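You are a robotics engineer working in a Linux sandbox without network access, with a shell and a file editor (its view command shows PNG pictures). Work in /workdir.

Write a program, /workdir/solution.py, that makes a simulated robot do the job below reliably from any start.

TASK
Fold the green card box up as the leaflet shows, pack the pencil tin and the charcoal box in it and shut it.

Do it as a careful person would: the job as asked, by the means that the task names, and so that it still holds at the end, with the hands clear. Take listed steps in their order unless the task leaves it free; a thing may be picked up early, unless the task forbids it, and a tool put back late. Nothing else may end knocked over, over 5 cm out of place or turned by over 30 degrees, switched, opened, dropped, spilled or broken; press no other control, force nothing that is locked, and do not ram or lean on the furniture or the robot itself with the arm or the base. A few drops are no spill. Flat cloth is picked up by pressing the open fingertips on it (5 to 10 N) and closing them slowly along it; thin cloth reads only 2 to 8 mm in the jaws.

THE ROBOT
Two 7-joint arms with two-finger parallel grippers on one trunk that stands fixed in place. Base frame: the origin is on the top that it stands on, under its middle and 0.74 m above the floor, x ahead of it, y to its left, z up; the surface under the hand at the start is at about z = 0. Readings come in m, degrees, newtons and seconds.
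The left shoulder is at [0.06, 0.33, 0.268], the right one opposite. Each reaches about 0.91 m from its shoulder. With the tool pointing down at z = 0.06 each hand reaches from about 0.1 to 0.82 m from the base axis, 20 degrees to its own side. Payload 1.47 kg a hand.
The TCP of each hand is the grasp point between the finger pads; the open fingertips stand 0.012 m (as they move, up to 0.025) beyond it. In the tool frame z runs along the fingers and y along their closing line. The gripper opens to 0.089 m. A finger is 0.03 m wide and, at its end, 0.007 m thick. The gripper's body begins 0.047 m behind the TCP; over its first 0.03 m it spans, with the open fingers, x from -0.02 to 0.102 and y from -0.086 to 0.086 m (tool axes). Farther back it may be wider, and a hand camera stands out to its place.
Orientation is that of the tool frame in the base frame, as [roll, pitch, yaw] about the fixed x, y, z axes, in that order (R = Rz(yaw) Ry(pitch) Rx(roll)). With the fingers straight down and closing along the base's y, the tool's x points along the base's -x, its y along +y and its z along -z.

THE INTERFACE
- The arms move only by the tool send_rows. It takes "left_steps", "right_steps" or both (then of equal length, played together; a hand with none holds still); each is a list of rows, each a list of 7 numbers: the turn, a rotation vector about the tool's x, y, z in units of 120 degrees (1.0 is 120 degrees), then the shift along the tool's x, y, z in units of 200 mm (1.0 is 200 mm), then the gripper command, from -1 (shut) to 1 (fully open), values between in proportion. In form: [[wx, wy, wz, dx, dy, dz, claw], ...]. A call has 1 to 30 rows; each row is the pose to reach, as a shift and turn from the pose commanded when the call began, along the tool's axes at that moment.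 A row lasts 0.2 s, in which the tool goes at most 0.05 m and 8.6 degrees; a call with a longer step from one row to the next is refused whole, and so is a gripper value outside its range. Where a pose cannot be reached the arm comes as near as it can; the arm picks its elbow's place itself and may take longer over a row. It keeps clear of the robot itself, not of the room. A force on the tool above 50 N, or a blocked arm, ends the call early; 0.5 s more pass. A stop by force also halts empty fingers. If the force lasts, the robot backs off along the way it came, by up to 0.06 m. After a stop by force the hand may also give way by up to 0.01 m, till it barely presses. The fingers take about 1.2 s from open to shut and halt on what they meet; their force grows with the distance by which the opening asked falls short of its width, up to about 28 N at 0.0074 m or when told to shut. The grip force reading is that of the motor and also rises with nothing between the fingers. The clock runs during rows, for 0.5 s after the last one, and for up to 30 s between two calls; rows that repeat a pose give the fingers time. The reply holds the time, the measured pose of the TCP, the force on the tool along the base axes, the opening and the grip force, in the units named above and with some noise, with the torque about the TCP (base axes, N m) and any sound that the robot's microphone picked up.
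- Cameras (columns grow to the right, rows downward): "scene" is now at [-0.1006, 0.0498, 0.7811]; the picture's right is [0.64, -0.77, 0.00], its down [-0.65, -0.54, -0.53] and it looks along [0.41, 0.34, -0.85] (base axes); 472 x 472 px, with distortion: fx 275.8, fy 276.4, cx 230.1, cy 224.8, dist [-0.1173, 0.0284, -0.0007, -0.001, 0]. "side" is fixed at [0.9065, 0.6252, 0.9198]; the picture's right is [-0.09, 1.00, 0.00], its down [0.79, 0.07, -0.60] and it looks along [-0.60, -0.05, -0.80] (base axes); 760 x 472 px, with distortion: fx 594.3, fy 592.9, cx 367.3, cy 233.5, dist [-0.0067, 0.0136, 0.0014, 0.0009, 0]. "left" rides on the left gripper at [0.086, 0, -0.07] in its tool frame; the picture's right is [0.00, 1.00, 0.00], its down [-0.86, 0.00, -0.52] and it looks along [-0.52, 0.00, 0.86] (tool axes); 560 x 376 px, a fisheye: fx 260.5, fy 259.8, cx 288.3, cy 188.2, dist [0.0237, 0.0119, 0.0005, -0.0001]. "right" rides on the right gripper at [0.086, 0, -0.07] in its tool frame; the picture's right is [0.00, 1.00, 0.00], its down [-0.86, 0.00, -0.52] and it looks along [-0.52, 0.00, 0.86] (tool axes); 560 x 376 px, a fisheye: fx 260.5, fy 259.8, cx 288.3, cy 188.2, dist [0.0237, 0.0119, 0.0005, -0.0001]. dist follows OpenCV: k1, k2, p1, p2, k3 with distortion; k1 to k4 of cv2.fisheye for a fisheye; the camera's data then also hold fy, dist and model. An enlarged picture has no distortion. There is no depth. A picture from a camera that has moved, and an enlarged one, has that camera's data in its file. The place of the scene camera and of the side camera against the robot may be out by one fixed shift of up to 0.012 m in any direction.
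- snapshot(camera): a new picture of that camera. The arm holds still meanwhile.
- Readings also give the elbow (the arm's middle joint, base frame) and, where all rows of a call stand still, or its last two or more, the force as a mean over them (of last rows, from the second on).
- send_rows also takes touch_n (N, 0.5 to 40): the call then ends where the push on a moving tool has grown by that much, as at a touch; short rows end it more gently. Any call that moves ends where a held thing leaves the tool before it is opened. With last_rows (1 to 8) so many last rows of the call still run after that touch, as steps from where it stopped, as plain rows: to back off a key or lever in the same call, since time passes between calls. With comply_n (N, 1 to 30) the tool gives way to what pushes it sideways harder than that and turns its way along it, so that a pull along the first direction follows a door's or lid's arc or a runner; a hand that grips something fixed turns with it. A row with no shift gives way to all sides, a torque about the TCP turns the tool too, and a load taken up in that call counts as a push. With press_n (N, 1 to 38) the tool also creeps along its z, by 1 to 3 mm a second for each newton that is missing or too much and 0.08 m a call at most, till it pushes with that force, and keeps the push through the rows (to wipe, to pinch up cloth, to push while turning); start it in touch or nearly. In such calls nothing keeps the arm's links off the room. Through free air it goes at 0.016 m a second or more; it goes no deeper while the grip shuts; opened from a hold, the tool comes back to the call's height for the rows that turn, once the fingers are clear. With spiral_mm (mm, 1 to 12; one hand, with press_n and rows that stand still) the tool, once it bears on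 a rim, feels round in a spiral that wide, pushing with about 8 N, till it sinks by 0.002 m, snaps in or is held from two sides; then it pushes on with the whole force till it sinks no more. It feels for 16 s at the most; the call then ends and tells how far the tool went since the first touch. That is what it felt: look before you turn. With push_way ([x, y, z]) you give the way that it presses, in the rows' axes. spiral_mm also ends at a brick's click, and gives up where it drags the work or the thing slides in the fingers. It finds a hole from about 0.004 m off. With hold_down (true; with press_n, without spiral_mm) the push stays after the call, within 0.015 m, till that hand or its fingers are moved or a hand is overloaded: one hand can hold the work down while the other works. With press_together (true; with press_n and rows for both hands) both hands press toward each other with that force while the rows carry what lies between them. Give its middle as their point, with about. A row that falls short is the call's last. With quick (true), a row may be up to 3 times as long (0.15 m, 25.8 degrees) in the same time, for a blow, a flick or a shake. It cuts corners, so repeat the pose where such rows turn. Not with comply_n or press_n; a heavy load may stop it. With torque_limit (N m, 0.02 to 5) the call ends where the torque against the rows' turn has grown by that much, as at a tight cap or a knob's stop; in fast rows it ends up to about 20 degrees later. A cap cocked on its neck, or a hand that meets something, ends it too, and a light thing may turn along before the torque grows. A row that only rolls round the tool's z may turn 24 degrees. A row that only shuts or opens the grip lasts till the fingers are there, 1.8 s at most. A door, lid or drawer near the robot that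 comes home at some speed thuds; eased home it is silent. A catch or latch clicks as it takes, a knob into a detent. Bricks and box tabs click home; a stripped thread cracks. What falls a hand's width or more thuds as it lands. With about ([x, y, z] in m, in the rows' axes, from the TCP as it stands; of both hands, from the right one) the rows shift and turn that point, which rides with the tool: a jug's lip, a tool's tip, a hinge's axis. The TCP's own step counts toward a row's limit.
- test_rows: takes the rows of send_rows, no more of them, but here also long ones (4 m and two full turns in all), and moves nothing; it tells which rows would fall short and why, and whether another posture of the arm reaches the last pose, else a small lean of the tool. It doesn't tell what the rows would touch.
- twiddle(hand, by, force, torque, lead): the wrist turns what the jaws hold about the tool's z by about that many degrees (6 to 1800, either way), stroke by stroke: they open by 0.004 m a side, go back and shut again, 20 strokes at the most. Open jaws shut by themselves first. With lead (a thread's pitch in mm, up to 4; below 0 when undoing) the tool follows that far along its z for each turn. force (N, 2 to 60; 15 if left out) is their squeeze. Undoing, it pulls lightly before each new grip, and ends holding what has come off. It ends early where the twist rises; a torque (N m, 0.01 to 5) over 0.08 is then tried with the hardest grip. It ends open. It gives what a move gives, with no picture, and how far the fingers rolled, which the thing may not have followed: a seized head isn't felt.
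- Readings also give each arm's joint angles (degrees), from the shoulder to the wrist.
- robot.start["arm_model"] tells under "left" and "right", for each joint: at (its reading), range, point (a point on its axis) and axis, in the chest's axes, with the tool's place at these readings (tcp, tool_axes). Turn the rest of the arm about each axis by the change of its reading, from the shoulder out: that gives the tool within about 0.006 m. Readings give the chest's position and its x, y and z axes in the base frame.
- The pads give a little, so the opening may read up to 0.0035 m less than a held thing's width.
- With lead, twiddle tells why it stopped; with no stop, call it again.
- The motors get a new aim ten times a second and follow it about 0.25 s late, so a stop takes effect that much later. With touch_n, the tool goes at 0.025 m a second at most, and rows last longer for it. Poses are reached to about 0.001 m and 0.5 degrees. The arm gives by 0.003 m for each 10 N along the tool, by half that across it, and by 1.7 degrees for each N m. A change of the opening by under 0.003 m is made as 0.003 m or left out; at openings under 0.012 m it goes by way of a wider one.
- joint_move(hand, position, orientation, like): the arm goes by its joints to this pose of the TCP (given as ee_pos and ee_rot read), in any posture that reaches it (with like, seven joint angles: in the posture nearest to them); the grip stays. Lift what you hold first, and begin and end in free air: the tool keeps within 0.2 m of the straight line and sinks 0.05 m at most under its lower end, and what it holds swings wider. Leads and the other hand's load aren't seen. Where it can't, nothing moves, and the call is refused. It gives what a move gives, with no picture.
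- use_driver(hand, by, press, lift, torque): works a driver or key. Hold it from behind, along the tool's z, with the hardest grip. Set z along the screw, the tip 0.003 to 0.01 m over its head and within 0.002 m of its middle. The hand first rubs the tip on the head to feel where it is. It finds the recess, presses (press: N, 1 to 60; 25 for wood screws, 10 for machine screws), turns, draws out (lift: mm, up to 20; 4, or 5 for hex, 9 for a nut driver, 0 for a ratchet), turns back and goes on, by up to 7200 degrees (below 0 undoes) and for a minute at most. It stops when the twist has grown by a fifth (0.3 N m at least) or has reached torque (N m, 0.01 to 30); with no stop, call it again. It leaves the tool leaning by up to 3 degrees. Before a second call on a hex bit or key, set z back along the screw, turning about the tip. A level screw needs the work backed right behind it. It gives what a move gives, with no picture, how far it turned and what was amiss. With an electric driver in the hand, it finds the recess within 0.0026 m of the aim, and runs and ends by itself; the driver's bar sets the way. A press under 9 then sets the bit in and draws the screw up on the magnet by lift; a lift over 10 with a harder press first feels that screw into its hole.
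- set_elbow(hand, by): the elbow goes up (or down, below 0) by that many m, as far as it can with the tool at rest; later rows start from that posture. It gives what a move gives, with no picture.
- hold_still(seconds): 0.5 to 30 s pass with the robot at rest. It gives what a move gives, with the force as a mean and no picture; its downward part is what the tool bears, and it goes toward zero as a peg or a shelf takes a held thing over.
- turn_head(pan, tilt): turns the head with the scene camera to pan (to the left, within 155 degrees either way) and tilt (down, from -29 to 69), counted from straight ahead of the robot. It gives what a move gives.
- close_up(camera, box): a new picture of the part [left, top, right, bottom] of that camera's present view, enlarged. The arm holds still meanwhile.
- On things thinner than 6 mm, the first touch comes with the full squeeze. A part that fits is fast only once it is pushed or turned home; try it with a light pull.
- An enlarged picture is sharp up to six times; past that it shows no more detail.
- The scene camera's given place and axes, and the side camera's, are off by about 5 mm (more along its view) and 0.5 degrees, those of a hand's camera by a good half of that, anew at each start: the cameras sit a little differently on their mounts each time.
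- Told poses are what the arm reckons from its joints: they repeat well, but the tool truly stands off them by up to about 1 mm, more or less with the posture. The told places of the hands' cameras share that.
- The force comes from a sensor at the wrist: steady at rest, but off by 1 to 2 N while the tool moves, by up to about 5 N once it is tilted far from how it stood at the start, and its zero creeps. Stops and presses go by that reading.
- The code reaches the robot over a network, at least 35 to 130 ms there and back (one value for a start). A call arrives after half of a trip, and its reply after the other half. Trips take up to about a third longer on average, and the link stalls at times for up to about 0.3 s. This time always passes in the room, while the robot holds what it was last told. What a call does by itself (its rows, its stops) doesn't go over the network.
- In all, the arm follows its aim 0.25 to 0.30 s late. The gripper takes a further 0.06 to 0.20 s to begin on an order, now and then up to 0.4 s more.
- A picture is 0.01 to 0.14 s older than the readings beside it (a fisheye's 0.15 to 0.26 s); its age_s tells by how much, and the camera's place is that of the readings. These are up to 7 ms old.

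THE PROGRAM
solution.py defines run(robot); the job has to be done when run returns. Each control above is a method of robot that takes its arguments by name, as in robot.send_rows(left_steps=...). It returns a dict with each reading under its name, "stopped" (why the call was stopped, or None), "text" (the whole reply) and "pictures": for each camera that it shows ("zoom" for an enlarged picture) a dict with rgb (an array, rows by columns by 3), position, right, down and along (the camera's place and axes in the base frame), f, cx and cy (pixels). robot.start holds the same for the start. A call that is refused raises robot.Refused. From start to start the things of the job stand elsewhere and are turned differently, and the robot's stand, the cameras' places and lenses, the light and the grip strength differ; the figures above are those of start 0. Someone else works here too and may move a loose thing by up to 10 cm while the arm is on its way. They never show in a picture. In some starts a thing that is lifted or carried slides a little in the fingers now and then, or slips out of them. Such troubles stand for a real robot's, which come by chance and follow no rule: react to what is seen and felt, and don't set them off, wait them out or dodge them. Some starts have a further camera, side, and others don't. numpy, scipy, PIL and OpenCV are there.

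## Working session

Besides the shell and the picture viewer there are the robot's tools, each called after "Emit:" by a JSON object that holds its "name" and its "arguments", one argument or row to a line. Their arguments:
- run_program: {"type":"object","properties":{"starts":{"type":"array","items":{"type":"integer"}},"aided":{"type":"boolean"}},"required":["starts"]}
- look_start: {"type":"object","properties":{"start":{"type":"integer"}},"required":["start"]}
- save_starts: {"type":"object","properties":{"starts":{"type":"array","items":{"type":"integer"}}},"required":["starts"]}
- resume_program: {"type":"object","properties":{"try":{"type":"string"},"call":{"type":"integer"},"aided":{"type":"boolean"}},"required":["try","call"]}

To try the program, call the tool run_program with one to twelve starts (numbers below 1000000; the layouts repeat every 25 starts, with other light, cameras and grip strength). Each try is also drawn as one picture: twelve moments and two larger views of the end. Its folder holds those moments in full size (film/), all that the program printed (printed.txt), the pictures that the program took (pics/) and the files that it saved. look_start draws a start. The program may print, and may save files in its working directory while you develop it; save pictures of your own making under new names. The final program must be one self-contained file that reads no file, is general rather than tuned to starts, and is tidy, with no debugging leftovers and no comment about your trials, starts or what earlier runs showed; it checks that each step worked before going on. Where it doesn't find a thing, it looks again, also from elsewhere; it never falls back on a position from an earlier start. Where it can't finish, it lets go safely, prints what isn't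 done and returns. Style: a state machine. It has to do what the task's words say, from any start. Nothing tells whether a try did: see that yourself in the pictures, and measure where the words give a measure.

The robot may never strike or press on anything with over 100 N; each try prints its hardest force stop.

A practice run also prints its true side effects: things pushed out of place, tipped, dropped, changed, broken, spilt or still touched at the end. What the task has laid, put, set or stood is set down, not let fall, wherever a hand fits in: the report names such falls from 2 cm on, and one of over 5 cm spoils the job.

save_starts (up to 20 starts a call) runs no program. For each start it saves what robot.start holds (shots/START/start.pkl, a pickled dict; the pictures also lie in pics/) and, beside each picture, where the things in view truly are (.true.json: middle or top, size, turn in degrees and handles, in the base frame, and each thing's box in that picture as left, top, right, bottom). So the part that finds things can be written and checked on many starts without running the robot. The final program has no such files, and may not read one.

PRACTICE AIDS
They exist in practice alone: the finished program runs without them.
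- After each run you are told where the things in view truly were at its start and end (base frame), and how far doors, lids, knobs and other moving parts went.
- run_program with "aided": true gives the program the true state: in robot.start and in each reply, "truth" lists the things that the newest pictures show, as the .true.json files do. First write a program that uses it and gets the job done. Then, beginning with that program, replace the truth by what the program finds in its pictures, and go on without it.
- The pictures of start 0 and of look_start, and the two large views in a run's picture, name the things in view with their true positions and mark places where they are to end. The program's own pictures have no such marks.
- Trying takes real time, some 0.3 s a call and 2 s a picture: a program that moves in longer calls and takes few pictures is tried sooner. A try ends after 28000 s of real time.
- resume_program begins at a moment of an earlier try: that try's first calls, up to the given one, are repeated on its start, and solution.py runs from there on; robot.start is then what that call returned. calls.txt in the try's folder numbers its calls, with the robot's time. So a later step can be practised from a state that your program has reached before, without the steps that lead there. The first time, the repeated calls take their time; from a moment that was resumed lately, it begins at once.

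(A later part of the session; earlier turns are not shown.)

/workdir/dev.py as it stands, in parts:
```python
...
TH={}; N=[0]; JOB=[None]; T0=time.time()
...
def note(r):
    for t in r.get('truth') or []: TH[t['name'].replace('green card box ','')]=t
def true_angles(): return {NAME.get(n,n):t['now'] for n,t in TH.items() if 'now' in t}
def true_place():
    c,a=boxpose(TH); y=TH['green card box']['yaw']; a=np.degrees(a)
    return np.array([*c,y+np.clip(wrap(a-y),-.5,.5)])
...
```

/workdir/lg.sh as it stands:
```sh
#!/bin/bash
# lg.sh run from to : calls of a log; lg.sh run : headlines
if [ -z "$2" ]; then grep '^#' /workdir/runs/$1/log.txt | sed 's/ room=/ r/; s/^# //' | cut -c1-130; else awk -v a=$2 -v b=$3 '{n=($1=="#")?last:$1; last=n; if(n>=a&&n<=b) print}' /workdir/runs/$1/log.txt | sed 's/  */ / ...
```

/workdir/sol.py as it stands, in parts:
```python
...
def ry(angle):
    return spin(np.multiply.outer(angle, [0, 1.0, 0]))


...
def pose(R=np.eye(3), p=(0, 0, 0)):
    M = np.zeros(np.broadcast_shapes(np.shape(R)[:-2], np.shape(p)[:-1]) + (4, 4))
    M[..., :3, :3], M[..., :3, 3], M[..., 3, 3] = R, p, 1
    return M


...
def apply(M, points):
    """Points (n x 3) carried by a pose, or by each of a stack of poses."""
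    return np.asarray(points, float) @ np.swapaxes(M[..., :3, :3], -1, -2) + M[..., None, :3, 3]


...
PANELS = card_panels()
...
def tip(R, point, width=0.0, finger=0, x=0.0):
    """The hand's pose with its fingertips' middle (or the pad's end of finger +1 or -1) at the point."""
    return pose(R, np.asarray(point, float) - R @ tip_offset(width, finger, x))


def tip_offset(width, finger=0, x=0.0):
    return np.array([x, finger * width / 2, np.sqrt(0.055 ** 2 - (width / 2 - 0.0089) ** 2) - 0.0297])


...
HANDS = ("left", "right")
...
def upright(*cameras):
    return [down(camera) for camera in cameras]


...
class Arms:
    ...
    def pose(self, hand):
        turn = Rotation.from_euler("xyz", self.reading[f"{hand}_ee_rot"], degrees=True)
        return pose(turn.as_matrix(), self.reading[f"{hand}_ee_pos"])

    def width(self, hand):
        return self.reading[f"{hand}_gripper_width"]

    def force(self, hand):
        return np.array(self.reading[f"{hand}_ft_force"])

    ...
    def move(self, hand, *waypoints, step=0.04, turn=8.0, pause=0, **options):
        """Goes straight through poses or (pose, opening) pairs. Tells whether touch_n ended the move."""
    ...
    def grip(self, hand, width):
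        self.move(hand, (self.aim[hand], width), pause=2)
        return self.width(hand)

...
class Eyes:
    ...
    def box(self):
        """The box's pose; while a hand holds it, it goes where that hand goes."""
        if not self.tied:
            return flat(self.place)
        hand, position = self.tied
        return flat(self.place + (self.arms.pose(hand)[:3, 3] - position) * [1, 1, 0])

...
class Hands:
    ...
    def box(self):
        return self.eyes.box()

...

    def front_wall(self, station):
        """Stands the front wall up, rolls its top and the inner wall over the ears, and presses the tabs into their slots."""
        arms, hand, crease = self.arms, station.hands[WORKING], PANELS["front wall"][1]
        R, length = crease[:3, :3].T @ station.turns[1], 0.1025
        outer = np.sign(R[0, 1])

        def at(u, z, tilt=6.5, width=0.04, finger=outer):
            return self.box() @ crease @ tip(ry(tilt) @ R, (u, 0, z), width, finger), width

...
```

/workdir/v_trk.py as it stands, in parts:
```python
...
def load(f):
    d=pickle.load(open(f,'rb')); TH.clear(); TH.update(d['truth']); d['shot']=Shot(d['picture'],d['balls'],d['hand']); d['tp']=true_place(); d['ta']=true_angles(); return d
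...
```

Emit:
{"name": "resume_program", "arguments": {
  "try": "077_start122",
  "call": 178,
  "aided": true
}}

```text
start 122: the program ran to its end; ended at 572 s after 178 calls; force stops 0; side effects: none; picture: runs/079_start122/film.png
truly, at the start (base frame, m): green card box middle [0.412, 0.491, 0.002], turned 136.0 degrees; pencil tin middle [0.615, 0.704, 0.009], turned 160.0 degrees; green card box inside top [0.411, 0.49, 0.003], turned 136.0 degrees; charcoal box middle [0.159, 0.185, 0.009], turned 87.0 degrees; green card box left side middle [0.493, 0.414, 0.002], turned to 0.0 degrees (shut 90.0, open 0.0); green card box front wall middle [0.486, 0.568, 0.002], turned to -0.0 degrees (shut 90.0, open 0.0); green card box back wall middle [0.339, 0.415, 0.002], turned to -0.0 degrees (shut 90.0, open 0.0); green card box left back ear middle [0.419, 0.338, 0.002], turned to 0.0 degrees (shut 90.0, open 0.0); green card box left front ear middle [0.567, 0.492, 0.002], turned to -0.0 degrees (shut 90.0, open 0.0); green card box wall top middle [0.505, 0.588, 0.002], turned to -0.0 degrees (shut 90.0, open 0.0); green card box right side middle [0.332, 0.568, 0.002], turned to 0.0 degrees (shut 90.0, open 0.0); green card box leaflet middle [0.654, 0.32, 0.133], turned -132.0 degrees; green card box inner wall middle [0.524, 0.608, 0.002], turned to -0.0 degrees (shut 90.0, open 0.0); green card box right back ear middle [0.259, 0.492, 0.002], turned to 0.0 degrees (shut 90.0, open 0.0); green card box right front ear middle [0.407, 0.646, 0.002], turned to -0.0 degrees (shut 90.0, open 0.0); green card box lid middle [0.269, 0.342, 0.002], turned to 0.0 degrees (shut 90.0, open 0.0)
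truly, at the end (base frame, m): green card box middle [0.346, 0.497, 0.002], turned 166.0 degrees; pencil tin middle [0.615, 0.704, 0.009], turned 160.0 degrees; green card box inside top [0.346, 0.495, 0.003], turned 166.0 degrees; charcoal box middle [0.159, 0.185, 0.009], turned 87.0 degrees; green card box inner wall middle [0.367, 0.58, 0.052], turned to 62.0 degrees (shut 90.0, open 0.0); green card box wall top middle [0.373, 0.604, 0.044], turned to 53.8 degrees (shut 90.0, open 0.0); green card box front wall middle [0.369, 0.591, 0.021], turned to 52.3 degrees (shut 90.0, open 0.0); green card box right front ear middle [0.308, 0.587, 0.027], turned to 88.6 degrees (shut 90.0, open 0.0); green card box left front ear middle [0.422, 0.56, 0.027], turned to 87.5 degrees (shut 90.0, open 0.0); green card box right back ear middle [0.269, 0.436, 0.027], turned to 91.7 degrees (shut 90.0, open 0.0); green card box left back ear middle [0.386, 0.407, 0.027], turned to 91.7 degrees (shut 90.0, open 0.0); green card box back wall middle [0.32, 0.394, 0.002], turned to 0.2 degrees (shut 90.0, open 0.0); green card box right side middle [0.261, 0.518, 0.026], turned to 87.6 degrees (shut 90.0, open 0.0); green card box left side middle [0.431, 0.476, 0.026], turned to 87.2 degrees (shut 90.0, open 0.0); green card box lid middle [0.296, 0.296, 0.002], turned to -0.3 degrees (shut 90.0, open 0.0); green card box right lid wing middle [0.197, 0.317, 0.002], turned to 0.1 degrees (shut 90.0, open 0.0)
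truly, parts that move: green card box left side turns from 90 (shut) to 0 (open) degrees: 0 at the start, 0 to 90.3 on the way, 87.2 at the end; green card box front wall turns from 90 (shut) to 0 (open) degrees: -0 at the start, -0 to 90.6 on the way, 52.3 at the end; green card box back wall turns from 90 (shut) to 0 (open) degrees: -0 at the start, -0 to 0.6 on the way, 0.2 at the end; green card box left back ear turns from 90 (shut) to 0 (open) degrees: 0 at the start, 0 to 91.9 on the way, 91.7 at the end; green card box left front ear turns from 90 (shut) to 0 (open) degrees: -0 at the start, -0 to 92.4 on the way, 87.5 at the end; green card box wall top turns from 90 (shut) to 0 (open) degrees: -0 at the start, -0 to 97.9 on the way, 53.8 at the end; green card box right side turns from 90 (shut) to 0 (open) degrees: 0 at the start, 0 to 90.2 on the way, 87.6 at the end; green card box inner wall turns from 90 (shut) to 0 (open) degrees: -0 at the start, -0 to 106.9 on the way, 62 at the end
# TROUBLE at 294 in crease: the inner wall doesn't come home
# TROUBLE at 324 in crease: the inner wall doesn't come home
# TROUBLE at 352 in crease: the inner wall doesn't come home
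# END missing ['front wall', 'right wing', 'left wing', 'flap', 'back wall', 'pencil tin', 'charcoal box', 'lid'] t=572
```

```bash
cd /workdir && ./lg.sh 079_start122 195 300 130 | grep -e front_wall: -e '^# T' | sed 's/front_wall//; s/O=\[[^]]*\]//' | head -30; grep -h AUDIT /tmp/f{0,2,7,8,9,10,11,12,13,14,15,16,17,18,19,20,21,22,24,28,6}.txt | sed 's/# AUDIT [0-9]* //' | sort | cut -c1-90; cat /tmp/fakes_a.txt | grep -v '^==' | cut -c1-80 | grep -v 'END missing \[\]'
```

```text
 195 t=332 :1760 l tip=[-0.5 -146.8 38.7] F=[-0.2 -8.8 4.1] w=42.3  IW=15 WT=29
 196 t=333 :1761 l tip=[-0.4 -172. 3.4] F=[-0.4 -0.1 0.2] w=40.0  IW=1 WT=8
 197 t=338 :1762 l tip=[0.2 -124.7 68.6] F=[0.6 -2.8 0.4] w=40.9  FW=29 IW=12 WT=27
 198 t=344 :1768 l tip=[-0.3 -63.9 49.3] F=[-1.1 -2. 0.7] w=40.3  FW=87 IW=3 WT=14
 199 t=347 :1769 l tip=[-0.4 -40.3 57.] F=[1.6 -1.6 6.7] w=41.2  FW=91 IW=12 WT=65
 200 t=356 hold :1770 l tip=[-0.6 -39.3 55.6] F=[1.2 -1. 5.5] w=40.9  IW=11 LFE=92 LS=88 RFE=92 WT=71
 201 t=358 :1771 l tip=[-0.5 -157.8 68.4] F=[-0.3 -0.3 0.] w=54.0  FW=43 IW=2 LFE=91 WT=35
 202 t=362 :1776 l tip=[-0.3 -61.3 44.5] F=[-0.8 -2.2 1.8] w=54.3  FW=91 IW=9 LFE=92 WT=68
 203 t=365 :1777 l tip=[-0.2 -66.2 18.5] F=[0.1 1.2 3.9] w=32.8  IW=44 LS=90 RFE=91 RS=90 WT=98
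 204 t=367 :1778 l tip=[-0.7 -70.3 8.3] F=[-0.3 4.8 8.3] w=30.0  IW=59 LFE=90
 205 t=368 :1779 l tip=[-0.8 -70.9 8.2] F=[-1.3 6.4 5.5] w=22.4  FW=89 IW=75 LFE=90 RFE=90 WT=88
 206 t=369 :1780 l tip=[-0.8 -71.8 8.] F=[-1.1 4.8 4.8] w=20.7  IW=82 WT=84
 207 t=371 :1781 l tip=[-0.1 -77. 6.3] F=[-1.4 3.5 -0.2] w=32.5  IW=80 WT=85
 208 t=372 :1782 l tip=[-0.7 -79.4 85.7] F=[-0.4 -0.3 -0.3] w=31.6  FW=52 IW=42 LS=87 RS=88 WT=54
# TROUBLE at 208 in crease: the inner wall doesn't come home
 229 t=399 approach<:1594 l tip=[-0.2 -183.6 83.7] F=[-0.4 -0.2 -0.1] w=54.0  
 230 t=400 :1774 l tip=[0.5 -159. 69.] F=[-0.4 -0.4 0.1] w=54.0  
 231 t=403 :1776 l tip=[-0.2 -64.2 44.7] F=[0.5 -3.6 2.] w=57.1  FW=90 LFE=91 RFE=90
 232 t=406 :1777 l tip=[-0.8 -78.7 26.9] F=[2.6 -13.8 10.1] w=46.5  IW=81 LFE=92 RFE=92 WT=72
 233 t=408 :1778 l tip=[-1.2 -82.2 13.7] F=[2.2 -12.7 9.5] w=51.5  IW=88 LS=88 WT=77
 234 t=410 :1779 l tip=[-1.3 -82.1 13.6] F=[-0. -10.8 4.5] w=51.5  
 235 t=411 :1780 l tip=[-1.3 -82.1 13.7] F=[-0.2 -10.7 4.7] w=51.5  
 236 t=412 :1781 l tip=[-1.4 -82.2 13.5] F=[0.8 -3.2 8.4] w=51.5  
 237 t=413 :1782 l tip=[-0.2 -79.8 52.3] F=[-0.8 0.1 1.] w=33.6  FW=69 IW=55 LFE=88 RFE=88 WT=60 STOP row 3 (l
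 238 t=414 :1782 l tip=[0.3 -79.1 85.4] F=[-0.3 -0.4 -0.4] w=32.5  FW=52 IW=51 LS=87 WT=54
# TROUBLE at 238 in crease: the inner wall doesn't come home
 257 t=436 approach<:1594 l tip=[0. -183.3 83.7] F=[-0.4 -0.3 0.1] w=54.3  
 258 t=436 :1774 l tip=[0.4 -157.6 68.5] F=[-0.5 -0.5 -0.1] w=54.3  
 259 t=441 :1776 l tip=[0.5 -64. 45.3] F=[0.6 -4.6 2.1] w=57.1  FW=90 LFE=91 RFE=90
 260 t=444 :1777 l tip=[-0.2 -78.3 27.6] F=[2.7 -15. 11.] w=46.5  IW=83 LFE=92 RFE=92 WT=70
back_wall:1803 back wall right robot -3 [ -0. 360.  15.]
back_wall:1805 back wall right hleaf -22 [  0. 268.  15.]
back_wall:1805 back wall right hleaf -26 [  0. 268.  15.]
back_wall:1805 back wall right hleaf -33 [ -0. 268.  15.]
back_wall:1805 back wall right hleaf -5 [  0. 268.  15.]
back_wall:1805 back wall right robot -1 [  0. 337.  15.]
back_wall:1809 back wall right arms 1 [  0. 190. 130.]
back_wall:1809 back wall right hleaf -17 [  0. 135.  30.]
back_wall:1809 back wall right hleaf -2 [  0. 268.  22.]
back_wall:1809 back wall right hleaf -23 [  0. 268.  22.]
back_wall:1809 back wall right hleaf -24 [  0. 266.  38.]
back_wall:1809 back wall right hleaf -29 [ -0. 268.  23.]
back_wall:1809 back wall right hleaf -9 [  0. 142.  53.]
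back_wall:1809 back wall right hleaf 0 [  0. 135.  30.]
back_wall:1809 back wall right hleaf 0 [  0. 135.  30.]
back_wall:1811 back wall right hleaf -20 [  0. 180.  60.]
back_wall:1811 back wall right hleaf -4 [  0. 193.  67.]
back_wall:1811 back wall right hleaf 2 [  0. 220.  80.]
fold:1691 right wing left lim -1 [111. 235.  -2.]
follow:912 charcoal box left lim 1 [147. 493. 103.]
follow:912 right side right ewall -3 [-430.  277.  305.]
grip:818 charcoal box left lim 0 [147. 493.   4.]
land:1642 right wing left lim -5 [115. 235.   9.]
land:1646 right wing left lim -5 [115. 235.   3.]
lift:824 charcoal box left lim 0 [147. 493.  22.]
pick:1961 charcoal box left lim 1 [147. 493.  68.]
pick:1962 charcoal box left lim 0 [147. 493.   8.]
# TROUBLE at 388 in pack: the fingers don't hold the charcoal box
# TROUBLE at 397 in pack: the fingers don't hold the charcoal box
# TROUBLE at 406 in pack: the fingers don't hold the charcoal box
# TROUBLE at 415 in pack: the fingers don't hold the charcoal box
# END missing ['charcoal box', 'lid'] t=603 calls=417 wall=58 cpu=57
# TROUBLE at 394 in pack: the fingers don't hold the charcoal box
# TROUBLE at 414 in pack: the fingers don't hold the charcoal box
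# TROUBLE at 437 in pack: the fingers don't hold the charcoal box
# TROUBLE at 457 in pack: the fingers don't hold the charcoal box
# END missing ['charcoal box', 'lid'] t=619 calls=459 wall=73 cpu=71
# TROUBLE at 432 in pack: the fingers don't hold the charcoal box
# TROUBLE at 450 in pack: the fingers don't hold the charcoal box
# TROUBLE at 468 in pack: the fingers don't hold the charcoal box
# TROUBLE at 486 in pack: the fingers don't hold the charcoal box
# END missing ['charcoal box', 'lid'] t=695 calls=488 wall=69 cpu=67
# TROUBLE at 391 in pack: the fingers don't hold the charcoal box
# TROUBLE at 400 in pack: the fingers don't hold the charcoal box
# TROUBLE at 409 in pack: the fingers don't hold the charcoal box
# TROUBLE at 418 in pack: the fingers don't hold the charcoal box
# END missing ['charcoal box', 'lid'] t=585 calls=420 wall=105 cpu=102
# TROUBLE at 437 in pack: the fingers don't hold the charcoal box
# TROUBLE at 457 in pack: the fingers don't hold the charcoal box
# TROUBLE at 477 in pack: the fingers don't hold the charcoal box
# TROUBLE at 495 in pack: the fingers don't hold the charcoal box
# END missing ['charcoal box', 'lid'] t=680 calls=497 wall=141 cpu=135
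# TROUBLE at 323 in pack: the fingers don't hold the charcoal box
# TROUBLE at 340 in pack: the fingers don't hold the charcoal box
# TROUBLE at 354 in pack: the fingers don't hold the charcoal box
# TROUBLE at 369 in pack: the fingers don't hold the charcoal box
# END missing ['charcoal box', 'lid'] t=512 calls=371 wall=68 cpu=63
# TROUBLE at 386 in pack: the fingers don't hold the charcoal box
# TROUBLE at 403 in pack: the fingers don't hold the charcoal box
# TROUBLE at 418 in pack: the fingers don't hold the charcoal box
# TROUBLE at 435 in pack: the fingers don't hold the charcoal box
# END missing ['charcoal box', 'lid'] t=627 calls=437 wall=73 cpu=70
# TROUBLE at 411 in pack: the fingers don't hold the charcoal box
# TROUBLE at 421 in pack: the fingers don't hold the charcoal box
# TROUBLE at 431 in pack: the fingers don't hold the charcoal box
# TROUBLE at 441 in pack: the fingers don't hold the charcoal box
# END missing ['charcoal box', 'lid'] t=629 calls=443 wall=115 cpu=112
# TROUBLE at 413 in pack: the fingers don't hold the charcoal box
# TROUBLE at 429 in pack: the fingers don't hold the charcoal box
# TROUBLE at 445 in pack: the fingers don't hold the charcoal box
# TROUBLE at 462 in pack: the fingers don't hold the charcoal box
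# END missing ['charcoal box', 'lid'] t=682 calls=464 wall=88 cpu=86
# TROUBLE at 488 in pack: the fingers don't hold the charcoal box
# TROUBLE at 505 in pack: the fingers don't hold the charcoal box
# TROUBLE at 522 in pack: the fingers don't hold the charcoal box
# TROUBLE at 537 in pack: the fingers don't hold the charcoal box
# END missing ['charcoal box', 'lid'] t=753 calls=539 wall=236 cpu=228
# TROUBLE at 391 in pack: the fingers don't hold the charcoal box
# TROUBLE at 401 in pack: the fingers don't hold the charcoal box
# TROUBLE at 411 in pack: the fingers don't hold the charcoal box
# TROUBLE at 421 in pack: the fingers don't hold the charcoal box
# END missing ['charcoal box', 'lid'] t=596 calls=423 wall=74 cpu=72
# TROUBLE at 396 in pack: the fingers don't hold the charcoal box
# TROUBLE at 415 in pack: the fingers don't hold the charcoal box
# TROUBLE at 435 in pack: the fingers don't hold the charcoal box
# TROUBLE at 453 in pack: the fingers don't hold the charcoal box
# END missing ['charcoal box', 'lid'] t=612 calls=455 wall=95 cpu=91
# TROUBLE at 459 in pack: the fingers don't hold the charcoal box
# TROUBLE at 477 in pack: the fingers don't hold the charcoal box
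# TROUBLE at 496 in pack: the fingers don't hold the charcoal box
# TROUBLE at 516 in pack: the fingers don't hold the charcoal box
# END missing ['charcoal box', 'lid'] t=730 calls=518 wall=280 cpu=267
# TROUBLE at 372 in pack: the fingers don't hold the charcoal box
# TROUBLE at 380 in pack: the fingers don't hold the charcoal box
# TROUBLE at 388 in pack: the fingers don't hold the charcoal box
# TROUBLE at 396 in pack: the fingers don't hold the charcoal box
# END missing ['charcoal box', 'lid'] t=554 calls=398 wall=53 cpu=49
# TROUBLE at 410 in pack: the fingers don't hold the charcoal box
# TROUBLE at 419 in pack: the fingers don't hold the charcoal box
# TROUBLE at 428 in pack: the fingers don't hold the charcoal box
# TROUBLE at 437 in pack: the fingers don't hold the charcoal box
# END missing ['charcoal box', 'lid'] t=626 calls=439 wall=79 cpu=76
# TROUBLE at 13 in clear: the fingers don't hold the charcoal box
# TROUBLE at 23 in clear: the fingers don't hold the charcoal box
# TROUBLE at 33 in clear: the fingers don't hold the charcoal box
# TROUBLE at 43 in clear: the fingers don't hold the charcoal box
# END missing ['right side', 'left side', 'right back ear', 'left back ear', 'ri
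# TROUBLE at 392 in pack: the fingers don't hold the charcoal box
# TROUBLE at 401 in pack: the fingers don't hold the charcoal box
# TROUBLE at 410 in pack: the fingers don't hold the charcoal box
# TROUBLE at 419 in pack: the fingers don't hold the charcoal box
# END missing ['charcoal box', 'lid'] t=597 calls=421 wall=76 cpu=75
# TROUBLE at 326 in pack: the fingers don't hold the charcoal box
# TROUBLE at 334 in pack: the fingers don't hold the charcoal box
# TROUBLE at 342 in pack: the fingers don't hold the charcoal box
# TROUBLE at 350 in pack: the fingers don't hold the charcoal box
# END missing ['charcoal box', 'lid'] t=492 calls=352 wall=26 cpu=26
# TROUBLE at 407 in pack: the fingers don't hold the charcoal box
# TROUBLE at 416 in pack: the fingers don't hold the charcoal box
# TROUBLE at 425 in pack: the fingers don't hold the charcoal box
# TROUBLE at 434 in pack: the fingers don't hold the charcoal box
# END missing ['charcoal box', 'lid'] t=609 calls=436 wall=107 cpu=104
# TROUBLE at 487 in pack: the fingers don't hold the charcoal box
# TROUBLE at 507 in pack: the fingers don't hold the charcoal box
# TROUBLE at 529 in pack: the fingers don't hold the charcoal box
# TROUBLE at 547 in pack: the fingers don't hold the charcoal box
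# END missing ['charcoal box', 'lid'] t=768 calls=549 wall=100 cpu=97
# TROUBLE at 415 in pack: the fingers don't hold the charcoal box
# TROUBLE at 423 in pack: the fingers don't hold the charcoal box
# TROUBLE at 431 in pack: the fingers don't hold the charcoal box
# TROUBLE at 439 in pack: the fingers don't hold the charcoal box
# END missing ['charcoal box', 'lid'] t=616 calls=441 wall=66 cpu=66
```

```bash
cd /workdir && sed -i 's/w=.04$/w=.039/' fake.py && cat > x_pinch.py <<'E'
import sys; sys.path.insert(0,'/workdir')
import dev; from dev import *
def setup(robot,pkl):
    note(robot.start); job,name,n,th=pickle.load(open(pkl,'rb')); TH.update({**th,**TH}); JOB[0]=job
    a=job.arms; a.robot=robot; a.reading={**a.reading,**robot.start}; job.eyes.tied=None; job.eyes.place=true_place()
    for h in HANDS: a.aim[h]=a.pose(h); a.opening[h]=a.width(h)
    crease=PANELS["front wall"][1]; R0=np.linalg.inv(job.eyes.box()@crease)[:3,:3]@a.pose('left')[:3,:3]
    R=min([crease[:3,:3].T@x for x in upright(0,180)],key=lambda x:-np.trace(x.T@R0)); outer=np.sign(R[0,1])
    def inner(u,z,tilt=0.,width=.028): return job.eyes.box()@crease@tip(ry(tilt)@R,(u,0,z),width,-outer),width
    def show(t=''):
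        w=a.width('left'); u,_,z=apply(np.linalg.inv(job.eyes.box()@crease)@a.pose('left'),[tip_offset(w,-outer)])[0]*1000; T=true_angles(); F=np.linalg.inv(job.eyes.box())[:3,:3]@a.force('left')
        print(f">{t} A={u:.1f},{z:.1f} w={w*1000:.1f} g={a.reading['left_grip_force']:.0f} F={F[1]:.1f},{F[2]:.1f} FW={T['front wall']:.0f} WT={T['wall top']:.0f} IW={T['inner wall']:.0f}",file=sys.__stdout__)
    sys.stdout=open('log.txt','w')
    return a,inner,show
E
cat > solution.py <<'E'
import sys; sys.path.insert(0,'/workdir'); from x_pinch import *
def run(robot):
    a,inner,show=setup(robot,'/workdir/runs/077_start122/job_178.pkl'); h='left'; show('start')
    for k in range(3):
        w=a.width(h)
        a.move(h,inner(-w-0.001,0.0075,width=w+0.007),pause=3); show('open')
        a.move(h,inner(-0.006,0.0075,width=0),pause=1); a.grip(h,0); show('shut')
        if a.width(h)<.0125: break
E
```

```text
(no output)
```

Emit:
{"name": "resume_program", "arguments": {
  "try": "079_start122",
  "call": 206,
  "aided": true
}}

```text
start 122: the program ran to its end; ended at 375 s after 3 calls; force stops 0; side effects: kit box is still touched; kit box front is still touched; kit box inner is still touched; picture: runs/080_start122/film.png
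truly, at the start (base frame, m): green card box middle [0.412, 0.491, 0.002], turned 136.0 degrees; pencil tin middle [0.615, 0.704, 0.009], turned 160.0 degrees; green card box inside top [0.411, 0.49, 0.003], turned 136.0 degrees; charcoal box middle [0.159, 0.185, 0.009], turned 87.0 degrees; green card box left side middle [0.493, 0.414, 0.002], turned to 0.0 degrees (shut 90.0, open 0.0); green card box front wall middle [0.486, 0.568, 0.002], turned to -0.0 degrees (shut 90.0, open 0.0); green card box back wall middle [0.339, 0.415, 0.002], turned to -0.0 degrees (shut 90.0, open 0.0); green card box left back ear middle [0.419, 0.338, 0.002], turned to 0.0 degrees (shut 90.0, open 0.0); green card box left front ear middle [0.567, 0.492, 0.002], turned to -0.0 degrees (shut 90.0, open 0.0); green card box wall top middle [0.505, 0.588, 0.002], turned to -0.0 degrees (shut 90.0, open 0.0); green card box right side middle [0.332, 0.568, 0.002], turned to 0.0 degrees (shut 90.0, open 0.0); green card box leaflet middle [0.654, 0.32, 0.133], turned -132.0 degrees; green card box inner wall middle [0.524, 0.608, 0.002], turned to -0.0 degrees (shut 90.0, open 0.0); green card box right back ear middle [0.259, 0.492, 0.002], turned to 0.0 degrees (shut 90.0, open 0.0); green card box right front ear middle [0.407, 0.646, 0.002], turned to -0.0 degrees (shut 90.0, open 0.0); green card box lid middle [0.269, 0.342, 0.002], turned to 0.0 degrees (shut 90.0, open 0.0)
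truly, at the end (base frame, m): green card box middle [0.346, 0.511, 0.001], turned 167.0 degrees; pencil tin middle [0.615, 0.704, 0.009], turned 160.0 degrees; green card box inside top [0.346, 0.509, 0.003], turned 167.0 degrees; charcoal box middle [0.159, 0.185, 0.009], turned 87.0 degrees; green card box inner wall middle [0.363, 0.584, 0.028], turned to 108.0 degrees (shut 90.0, open 0.0); green card box front wall middle [0.365, 0.591, 0.026], turned to 90.3 degrees (shut 90.0, open 0.0); green card box wall top middle [0.364, 0.587, 0.052], turned to 72.2 degrees (shut 90.0, open 0.0); green card box back wall middle [0.323, 0.408, 0.002], turned to 0.4 degrees (shut 90.0, open 0.0); green card box right front ear middle [0.307, 0.6, 0.027], turned to 89.8 degrees (shut 90.0, open 0.0); green card box left front ear middle [0.42, 0.575, 0.027], turned to 89.8 degrees (shut 90.0, open 0.0); green card box left back ear middle [0.387, 0.422, 0.027], turned to 91.9 degrees (shut 90.0, open 0.0); green card box right back ear middle [0.271, 0.449, 0.027], turned to 91.8 degrees (shut 90.0, open 0.0); green card box left side middle [0.431, 0.492, 0.026], turned to 88.4 degrees (shut 90.0, open 0.0); green card box right side middle [0.261, 0.531, 0.026], turned to 88.4 degrees (shut 90.0, open 0.0); green card box lid middle [0.3, 0.309, 0.002], turned to -0.5 degrees (shut 90.0, open 0.0); green card box left lid wing middle [0.398, 0.284, 0.002], turned to 0.1 degrees (shut 90.0, open 0.0)
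truly, parts that move: green card box left side turns from 90 (shut) to 0 (open) degrees: 0 at the start, 0 to 90.3 on the way, 88.4 at the end; green card box front wall turns from 90 (shut) to 0 (open) degrees: -0 at the start, -0 to 90.6 on the way, 90.3 at the end; green card box back wall turns from 90 (shut) to 0 (open) degrees: -0 at the start, -0 to 0.5 on the way, 0.4 at the end; green card box left back ear turns from 90 (shut) to 0 (open) degrees: 0 at the start, 0 to 91.9 on the way, 91.9 at the end; green card box left front ear turns from 90 (shut) to 0 (open) degrees: -0 at the start, -0 to 92.4 on the way, 89.8 at the end; green card box wall top turns from 90 (shut) to 0 (open) degrees: -0 at the start, -0 to 97.9 on the way, 72.2 at the end; green card box right side turns from 90 (shut) to 0 (open) degrees: 0 at the start, 0 to 90.2 on the way, 88.4 at the end; green card box inner wall turns from 90 (shut) to 0 (open) degrees: -0 at the start, -0 to 108.9 on the way, 108 at the end
>start A=-18.5,8.3 w=20.7 g=20 F=4.8,4.8 FW=89 WT=84 IW=82
>open A=-19.2,6.4 w=28.0 g=1 F=1.9,-0.1 FW=89 WT=82 IW=83
>shut A=-7.5,6.4 w=9.2 g=17 F=-0.0,1.5 FW=90 WT=72 IW=108
```

```bash
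cd /workdir && ls && wc -l src/* && cat src/70_job*
```

```text
__pycache__
an_coll.py
build.sh
d_map.py
d_tight.py
d_way.py
dev.py
dev_old.py
ed.py
exp_coll.py
exp_drag.py
exp_sides.py
fake.py
fakes.sh
fit_coll.py
fit_coll2.py
fit_coll3.py
fk.py
geo.py
hh.py
kin.py
kin2.py
lg.sh
lib.py
maps.py
mont.py
offl.py
p_test.py
pics
pr.sh
res.sh
runs
shots
sol.py
solution.py
src
src_ctx10
src_ctx6
src_ctx7
src_ctx8
src_ctx9
start0
steps.py
stub.py
stub_dev.py
stub_res.py
t_bw.py
t_fw.py
t_side.py
tab.py
v_balls.py
v_ch.py
v_cmp.py
v_col.py
v_crop.py
v_it3.py
v_itm.py
v_its.py
v_leaf.py
v_lf.py
v_lf2.py
v_one.py
v_rep.py
v_res.py
v_sur.py
v_thr.py
v_trk.py
x_pinch.py
   219 src/10_geometry.py
   167 src/20_room.py
   290 src/30_plan.py
   285 src/40_arms.py
   126 src/50_shot.py
   168 src/52_fit.py
   301 src/55_eyes.py
   475 src/60_skills.py
   187 src/70_job.py
  2218 total
# ---------------------------------------------------------------------------------- the state machine

STEPS = (("right side", "left side"), ("right back ear", "left back ear"), ("right front ear", "left front ear"),
         ("front wall",), ("right wing", "left wing"), ("flap",), ("back wall",), ("pencil tin",), ("charcoal box",), ("lid",))
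GOOD_ANGLES = {"side": (81, 98), "ear": (86, 112), "wing": (86, 106), "flap": (45, 80), "back wall": (32, 75),
               "front wall": (82, 97), "lid": (174, 190)}
TRIES, MOVES = 6, 60


class Job:
    """Each state is a method that does its part and returns the next state."""

    def __init__(self, robot):
        self.arms = Arms(robot)
        self.eyes = Eyes(self.arms)
        self.hands = Hands(self.arms, self.eyes)
        self.done, self.worked, self.surveyed = set(), None, False
        self.failures, self.moves = 0, 0

    def remaining(self):
        return [names for group in STEPS if (names := [name for name in group if name not in self.done])]

    def survey(self):
        for hand in HANDS:
            self.arms.lift(hand, TRAVEL_Z)
        self.eyes.survey()
        self.surveyed = True
        return self.choose

    def choose(self):
        """Picks the next step and where to do it."""
        if not self.remaining():
            return self.finish
        (now, *later), eyes, hands = self.remaining(), self.eyes, self.hands
        eyes.watch_leaflet()
        station = find_station(self.arms.room, eyes.angles, eyes.loose(), place_of(eyes.box()), now, sum(later, []))
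        hands.begin(station)
        if hands.obstacle():
            state = self.clear
        elif len(station.route) > 1:
            state = self.shift_box
        else:
            state = self.pack if station.name in ITEMS else self.crease
        if (state != self.crease or not hands.holds_for(station)) and hands.release():
            eyes.look_at_box(slack=2)
            return self.choose
        return state

    def clear(self):
        """Puts a loose thing out of the way."""
        self.park(self.hands.obstacle(), HANDS)
        return self.moved

    def shift_box(self):
        hands, route = self.hands, self.hands.station.route
        if len(wall_grips(self.eyes.angles)):
            hands.slide(route)
            self.eyes.look_at_box()
        else:
            goal = route[np.argmin(np.r_[(norm(route[:, :2] - route[0, :2]) < 0.08) & (abs(route[:, 2] - route[0, 2]) < 20), False]) - 1]
            if abs(goal[2] - route[0, 2]) < 5 or not hands.nudge(goal):
                hands.drag(goal)
        return self.moved

    def moved(self):
        self.moves += 1
        if self.moves > MOVES:
            raise Failed("things don't come to lie where they should")
        return self.choose

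    def crease(self):
        hands, station = self.hands, self.hands.station
        self.worked = station.name
        if station.name in ("back wall", "lid"):
            (hands.lid if station.name == "lid" else hands.back_wall)(station)
        else:
            hands.hold(station)
            {"ear": hands.ear, "wall": hands.front_wall}.get(station.name.split()[-1], hands.fold)(station)
        return self.check

    def check(self):
        """Looks whether the crease of the last step stands as it should."""
        name, result = self.hands.station.name, self.hands.station.stage.result
        self.eyes.angles.update(result)
        self.eyes.look_at_box(self.worked)
        low, high = GOOD_ANGLES.get(name) or GOOD_ANGLES[name.split()[-1]]
        angle = self.eyes.angles[name] + (name == "lid") * self.eyes.angles["back wall"]
        if not low <= angle <= high:
            raise Failed(f"the {name} stands at {angle:.0f} degrees")
        if name in ("front wall", "lid"):
            self.eyes.angles.update(result)
        return self.step_done

    def pack(self):
        hands, name, hand = self.hands, self.hands.station.name, self.hands.station.hands[WORKING]
        grasps = item_grasps(name, (0, 8, -8))
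        packed = np.array([shift(y=PACKED_Y[name], z=CARD) @ flat((0, 0, turn)) @ grasps for turn in (0, 180)])
        there = self.arms.room.fit(hand, hands.box() @ packed, 0.06)[2]
        free = np.minimum(np.minimum(hands.grasp_room(name, hand, grasps, self.eyes.items[name][None])[0], there.max(0)), ENOUGH)
        i = np.argmax(free)
        if free[i] < 0.004:
            self.park(name, [hand])
            return self.moved
        hands.pick(name, hand, grasps[i])
        hands.put_in_box(name, packed[np.argmax(there[:, i]), i])
        return self.step_done

    def park(self, name, takers):
        """Moves a loose thing to where it is in nobody's way and one of these hands can take it up."""
        hands, room, eyes = self.hands, self.arms.room, self.eyes
        start, grasps = eyes.items[name], item_grasps(name, (0, 8, -8, 15, -15, 30, -30))
        places = np.array([(x, y, start[2] + turn) for x in np.arange(-0.2, 0.8, 0.03) for y in np.arange(-0.9, 0.9, 0.03)
                           for turn in range(0, 360, 30)])
        corners = apply(flat(places), rectangle(*ITEMS[name][:2]))
        places = places[np.minimum(room.on_table(corners), room.to_furniture(corners)).min(-1) > 0.03]
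        free = np.max([in_parts(lambda part: hands.grasp_room(name, taker, grasps[:2], part).max(1), places) for taker in takers], 0)
        places, free = places[free > AMPLE], free[free > AMPLE]
        away = np.minimum(hands.station.room_for(name, places), near_item(name, places, eyes.solid_points(without=name)))
        places, free, away = (part[away > 0.025] for part in (places, free, away))
        bare = eyes.shot("scene").evidence("bare wood", apply(flat(places), rim(rectangle(0.14, 0.08), 0.02)[0])).mean(-1)
        cost = (norm((places - start) * [1, 1, 0]) + 0.0005 * abs(wrap(places[:, 2] - start[2])) - 0.15 * bare
                + 3 * np.maximum(0.16 - away, 0) + 5 * np.maximum(0.05 - free, 0))
        options = []
        for hand in HANDS:
            free = np.minimum(hands.grasp_room(name, hand, grasps, start[None])[0], ENOUGH)
            detour = 0.6 * (behind_mast(hand, places) != behind_mast(hand, start))
            for i in np.argsort(-free, kind="stable")[:min(4, (free > 0).sum())]:
                there = in_parts(lambda part: hands.grasp_room(name, hand, grasps[i, None], part)[:, 0], places)
                options += [(cost[k] + detour[k] + cramped(free[i]) + cramped(there[k]) + 0.005 * i, hand, i, k) for k in np.nonzero(there > ENOUGH)[0]]
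        if not options:
            raise Failed(f"found no way to move the {name}")
        _, hand, i, k = min(options)
        hands.pick(name, hand, grasps[i])
        hands.put(name, flat(places[k]) @ grasps[i], places[k])

    def step_done(self):
        self.done.add(self.hands.station.name)
        self.worked, self.failures, self.moves, self.arms.room.caution = None, 0, 0, 0.0
        return self.choose

    def after(self, failure):
        """The state that follows a failure."""
        harmless = isinstance(failure, (Changed, Cramped))
        self.moves += 2 * harmless
        self.failures += not harmless or self.moves > MOVES
        if isinstance(failure, Cramped) and self.surveyed:
            self.arms.room.caution = (self.arms.room.caution + 0.006) % 0.02
        return self.recover if self.failures < TRIES else self.finish if self.failures == TRIES else None

    def recover(self):
        """Hands off, then a fresh look."""
        self.let_go()
        if not self.surveyed:
            return self.survey
        self.eyes.taken &= self.done
        self.eyes.look_at_box(self.worked, slack=2)
        return self.choose

    def let_go(self):
        arms = self.arms
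        if arms.loaded:
            self.hands.unload()
        for hand in HANDS:
            if not self.hands.holding or hand != self.hands.holding[0]:
                arms.aim[hand] = arms.pose(hand)
                if arms.reading[f"{hand}_grip_force"] > 10 and arms.width(hand) > 0.0005:
                    arms.grip(hand, arms.width(hand) + 0.015)
                arms.lift(hand, 0.12)
        self.hands.release()
        self.eyes.tie(None)
        arms.busy = None

    def finish(self):
        self.let_go()


def run(robot):
    job = Job(robot)
    state = job.survey
    while state:
        try:
            state = state()
        except Failed as failure:
            print(f"Trouble: {failure}.")
            state = job.after(failure)
    missing = sum(job.remaining(), [])
    print(f"Not done: {', '.join(missing)}." if missing else "The box is folded, packed and shut.")
```

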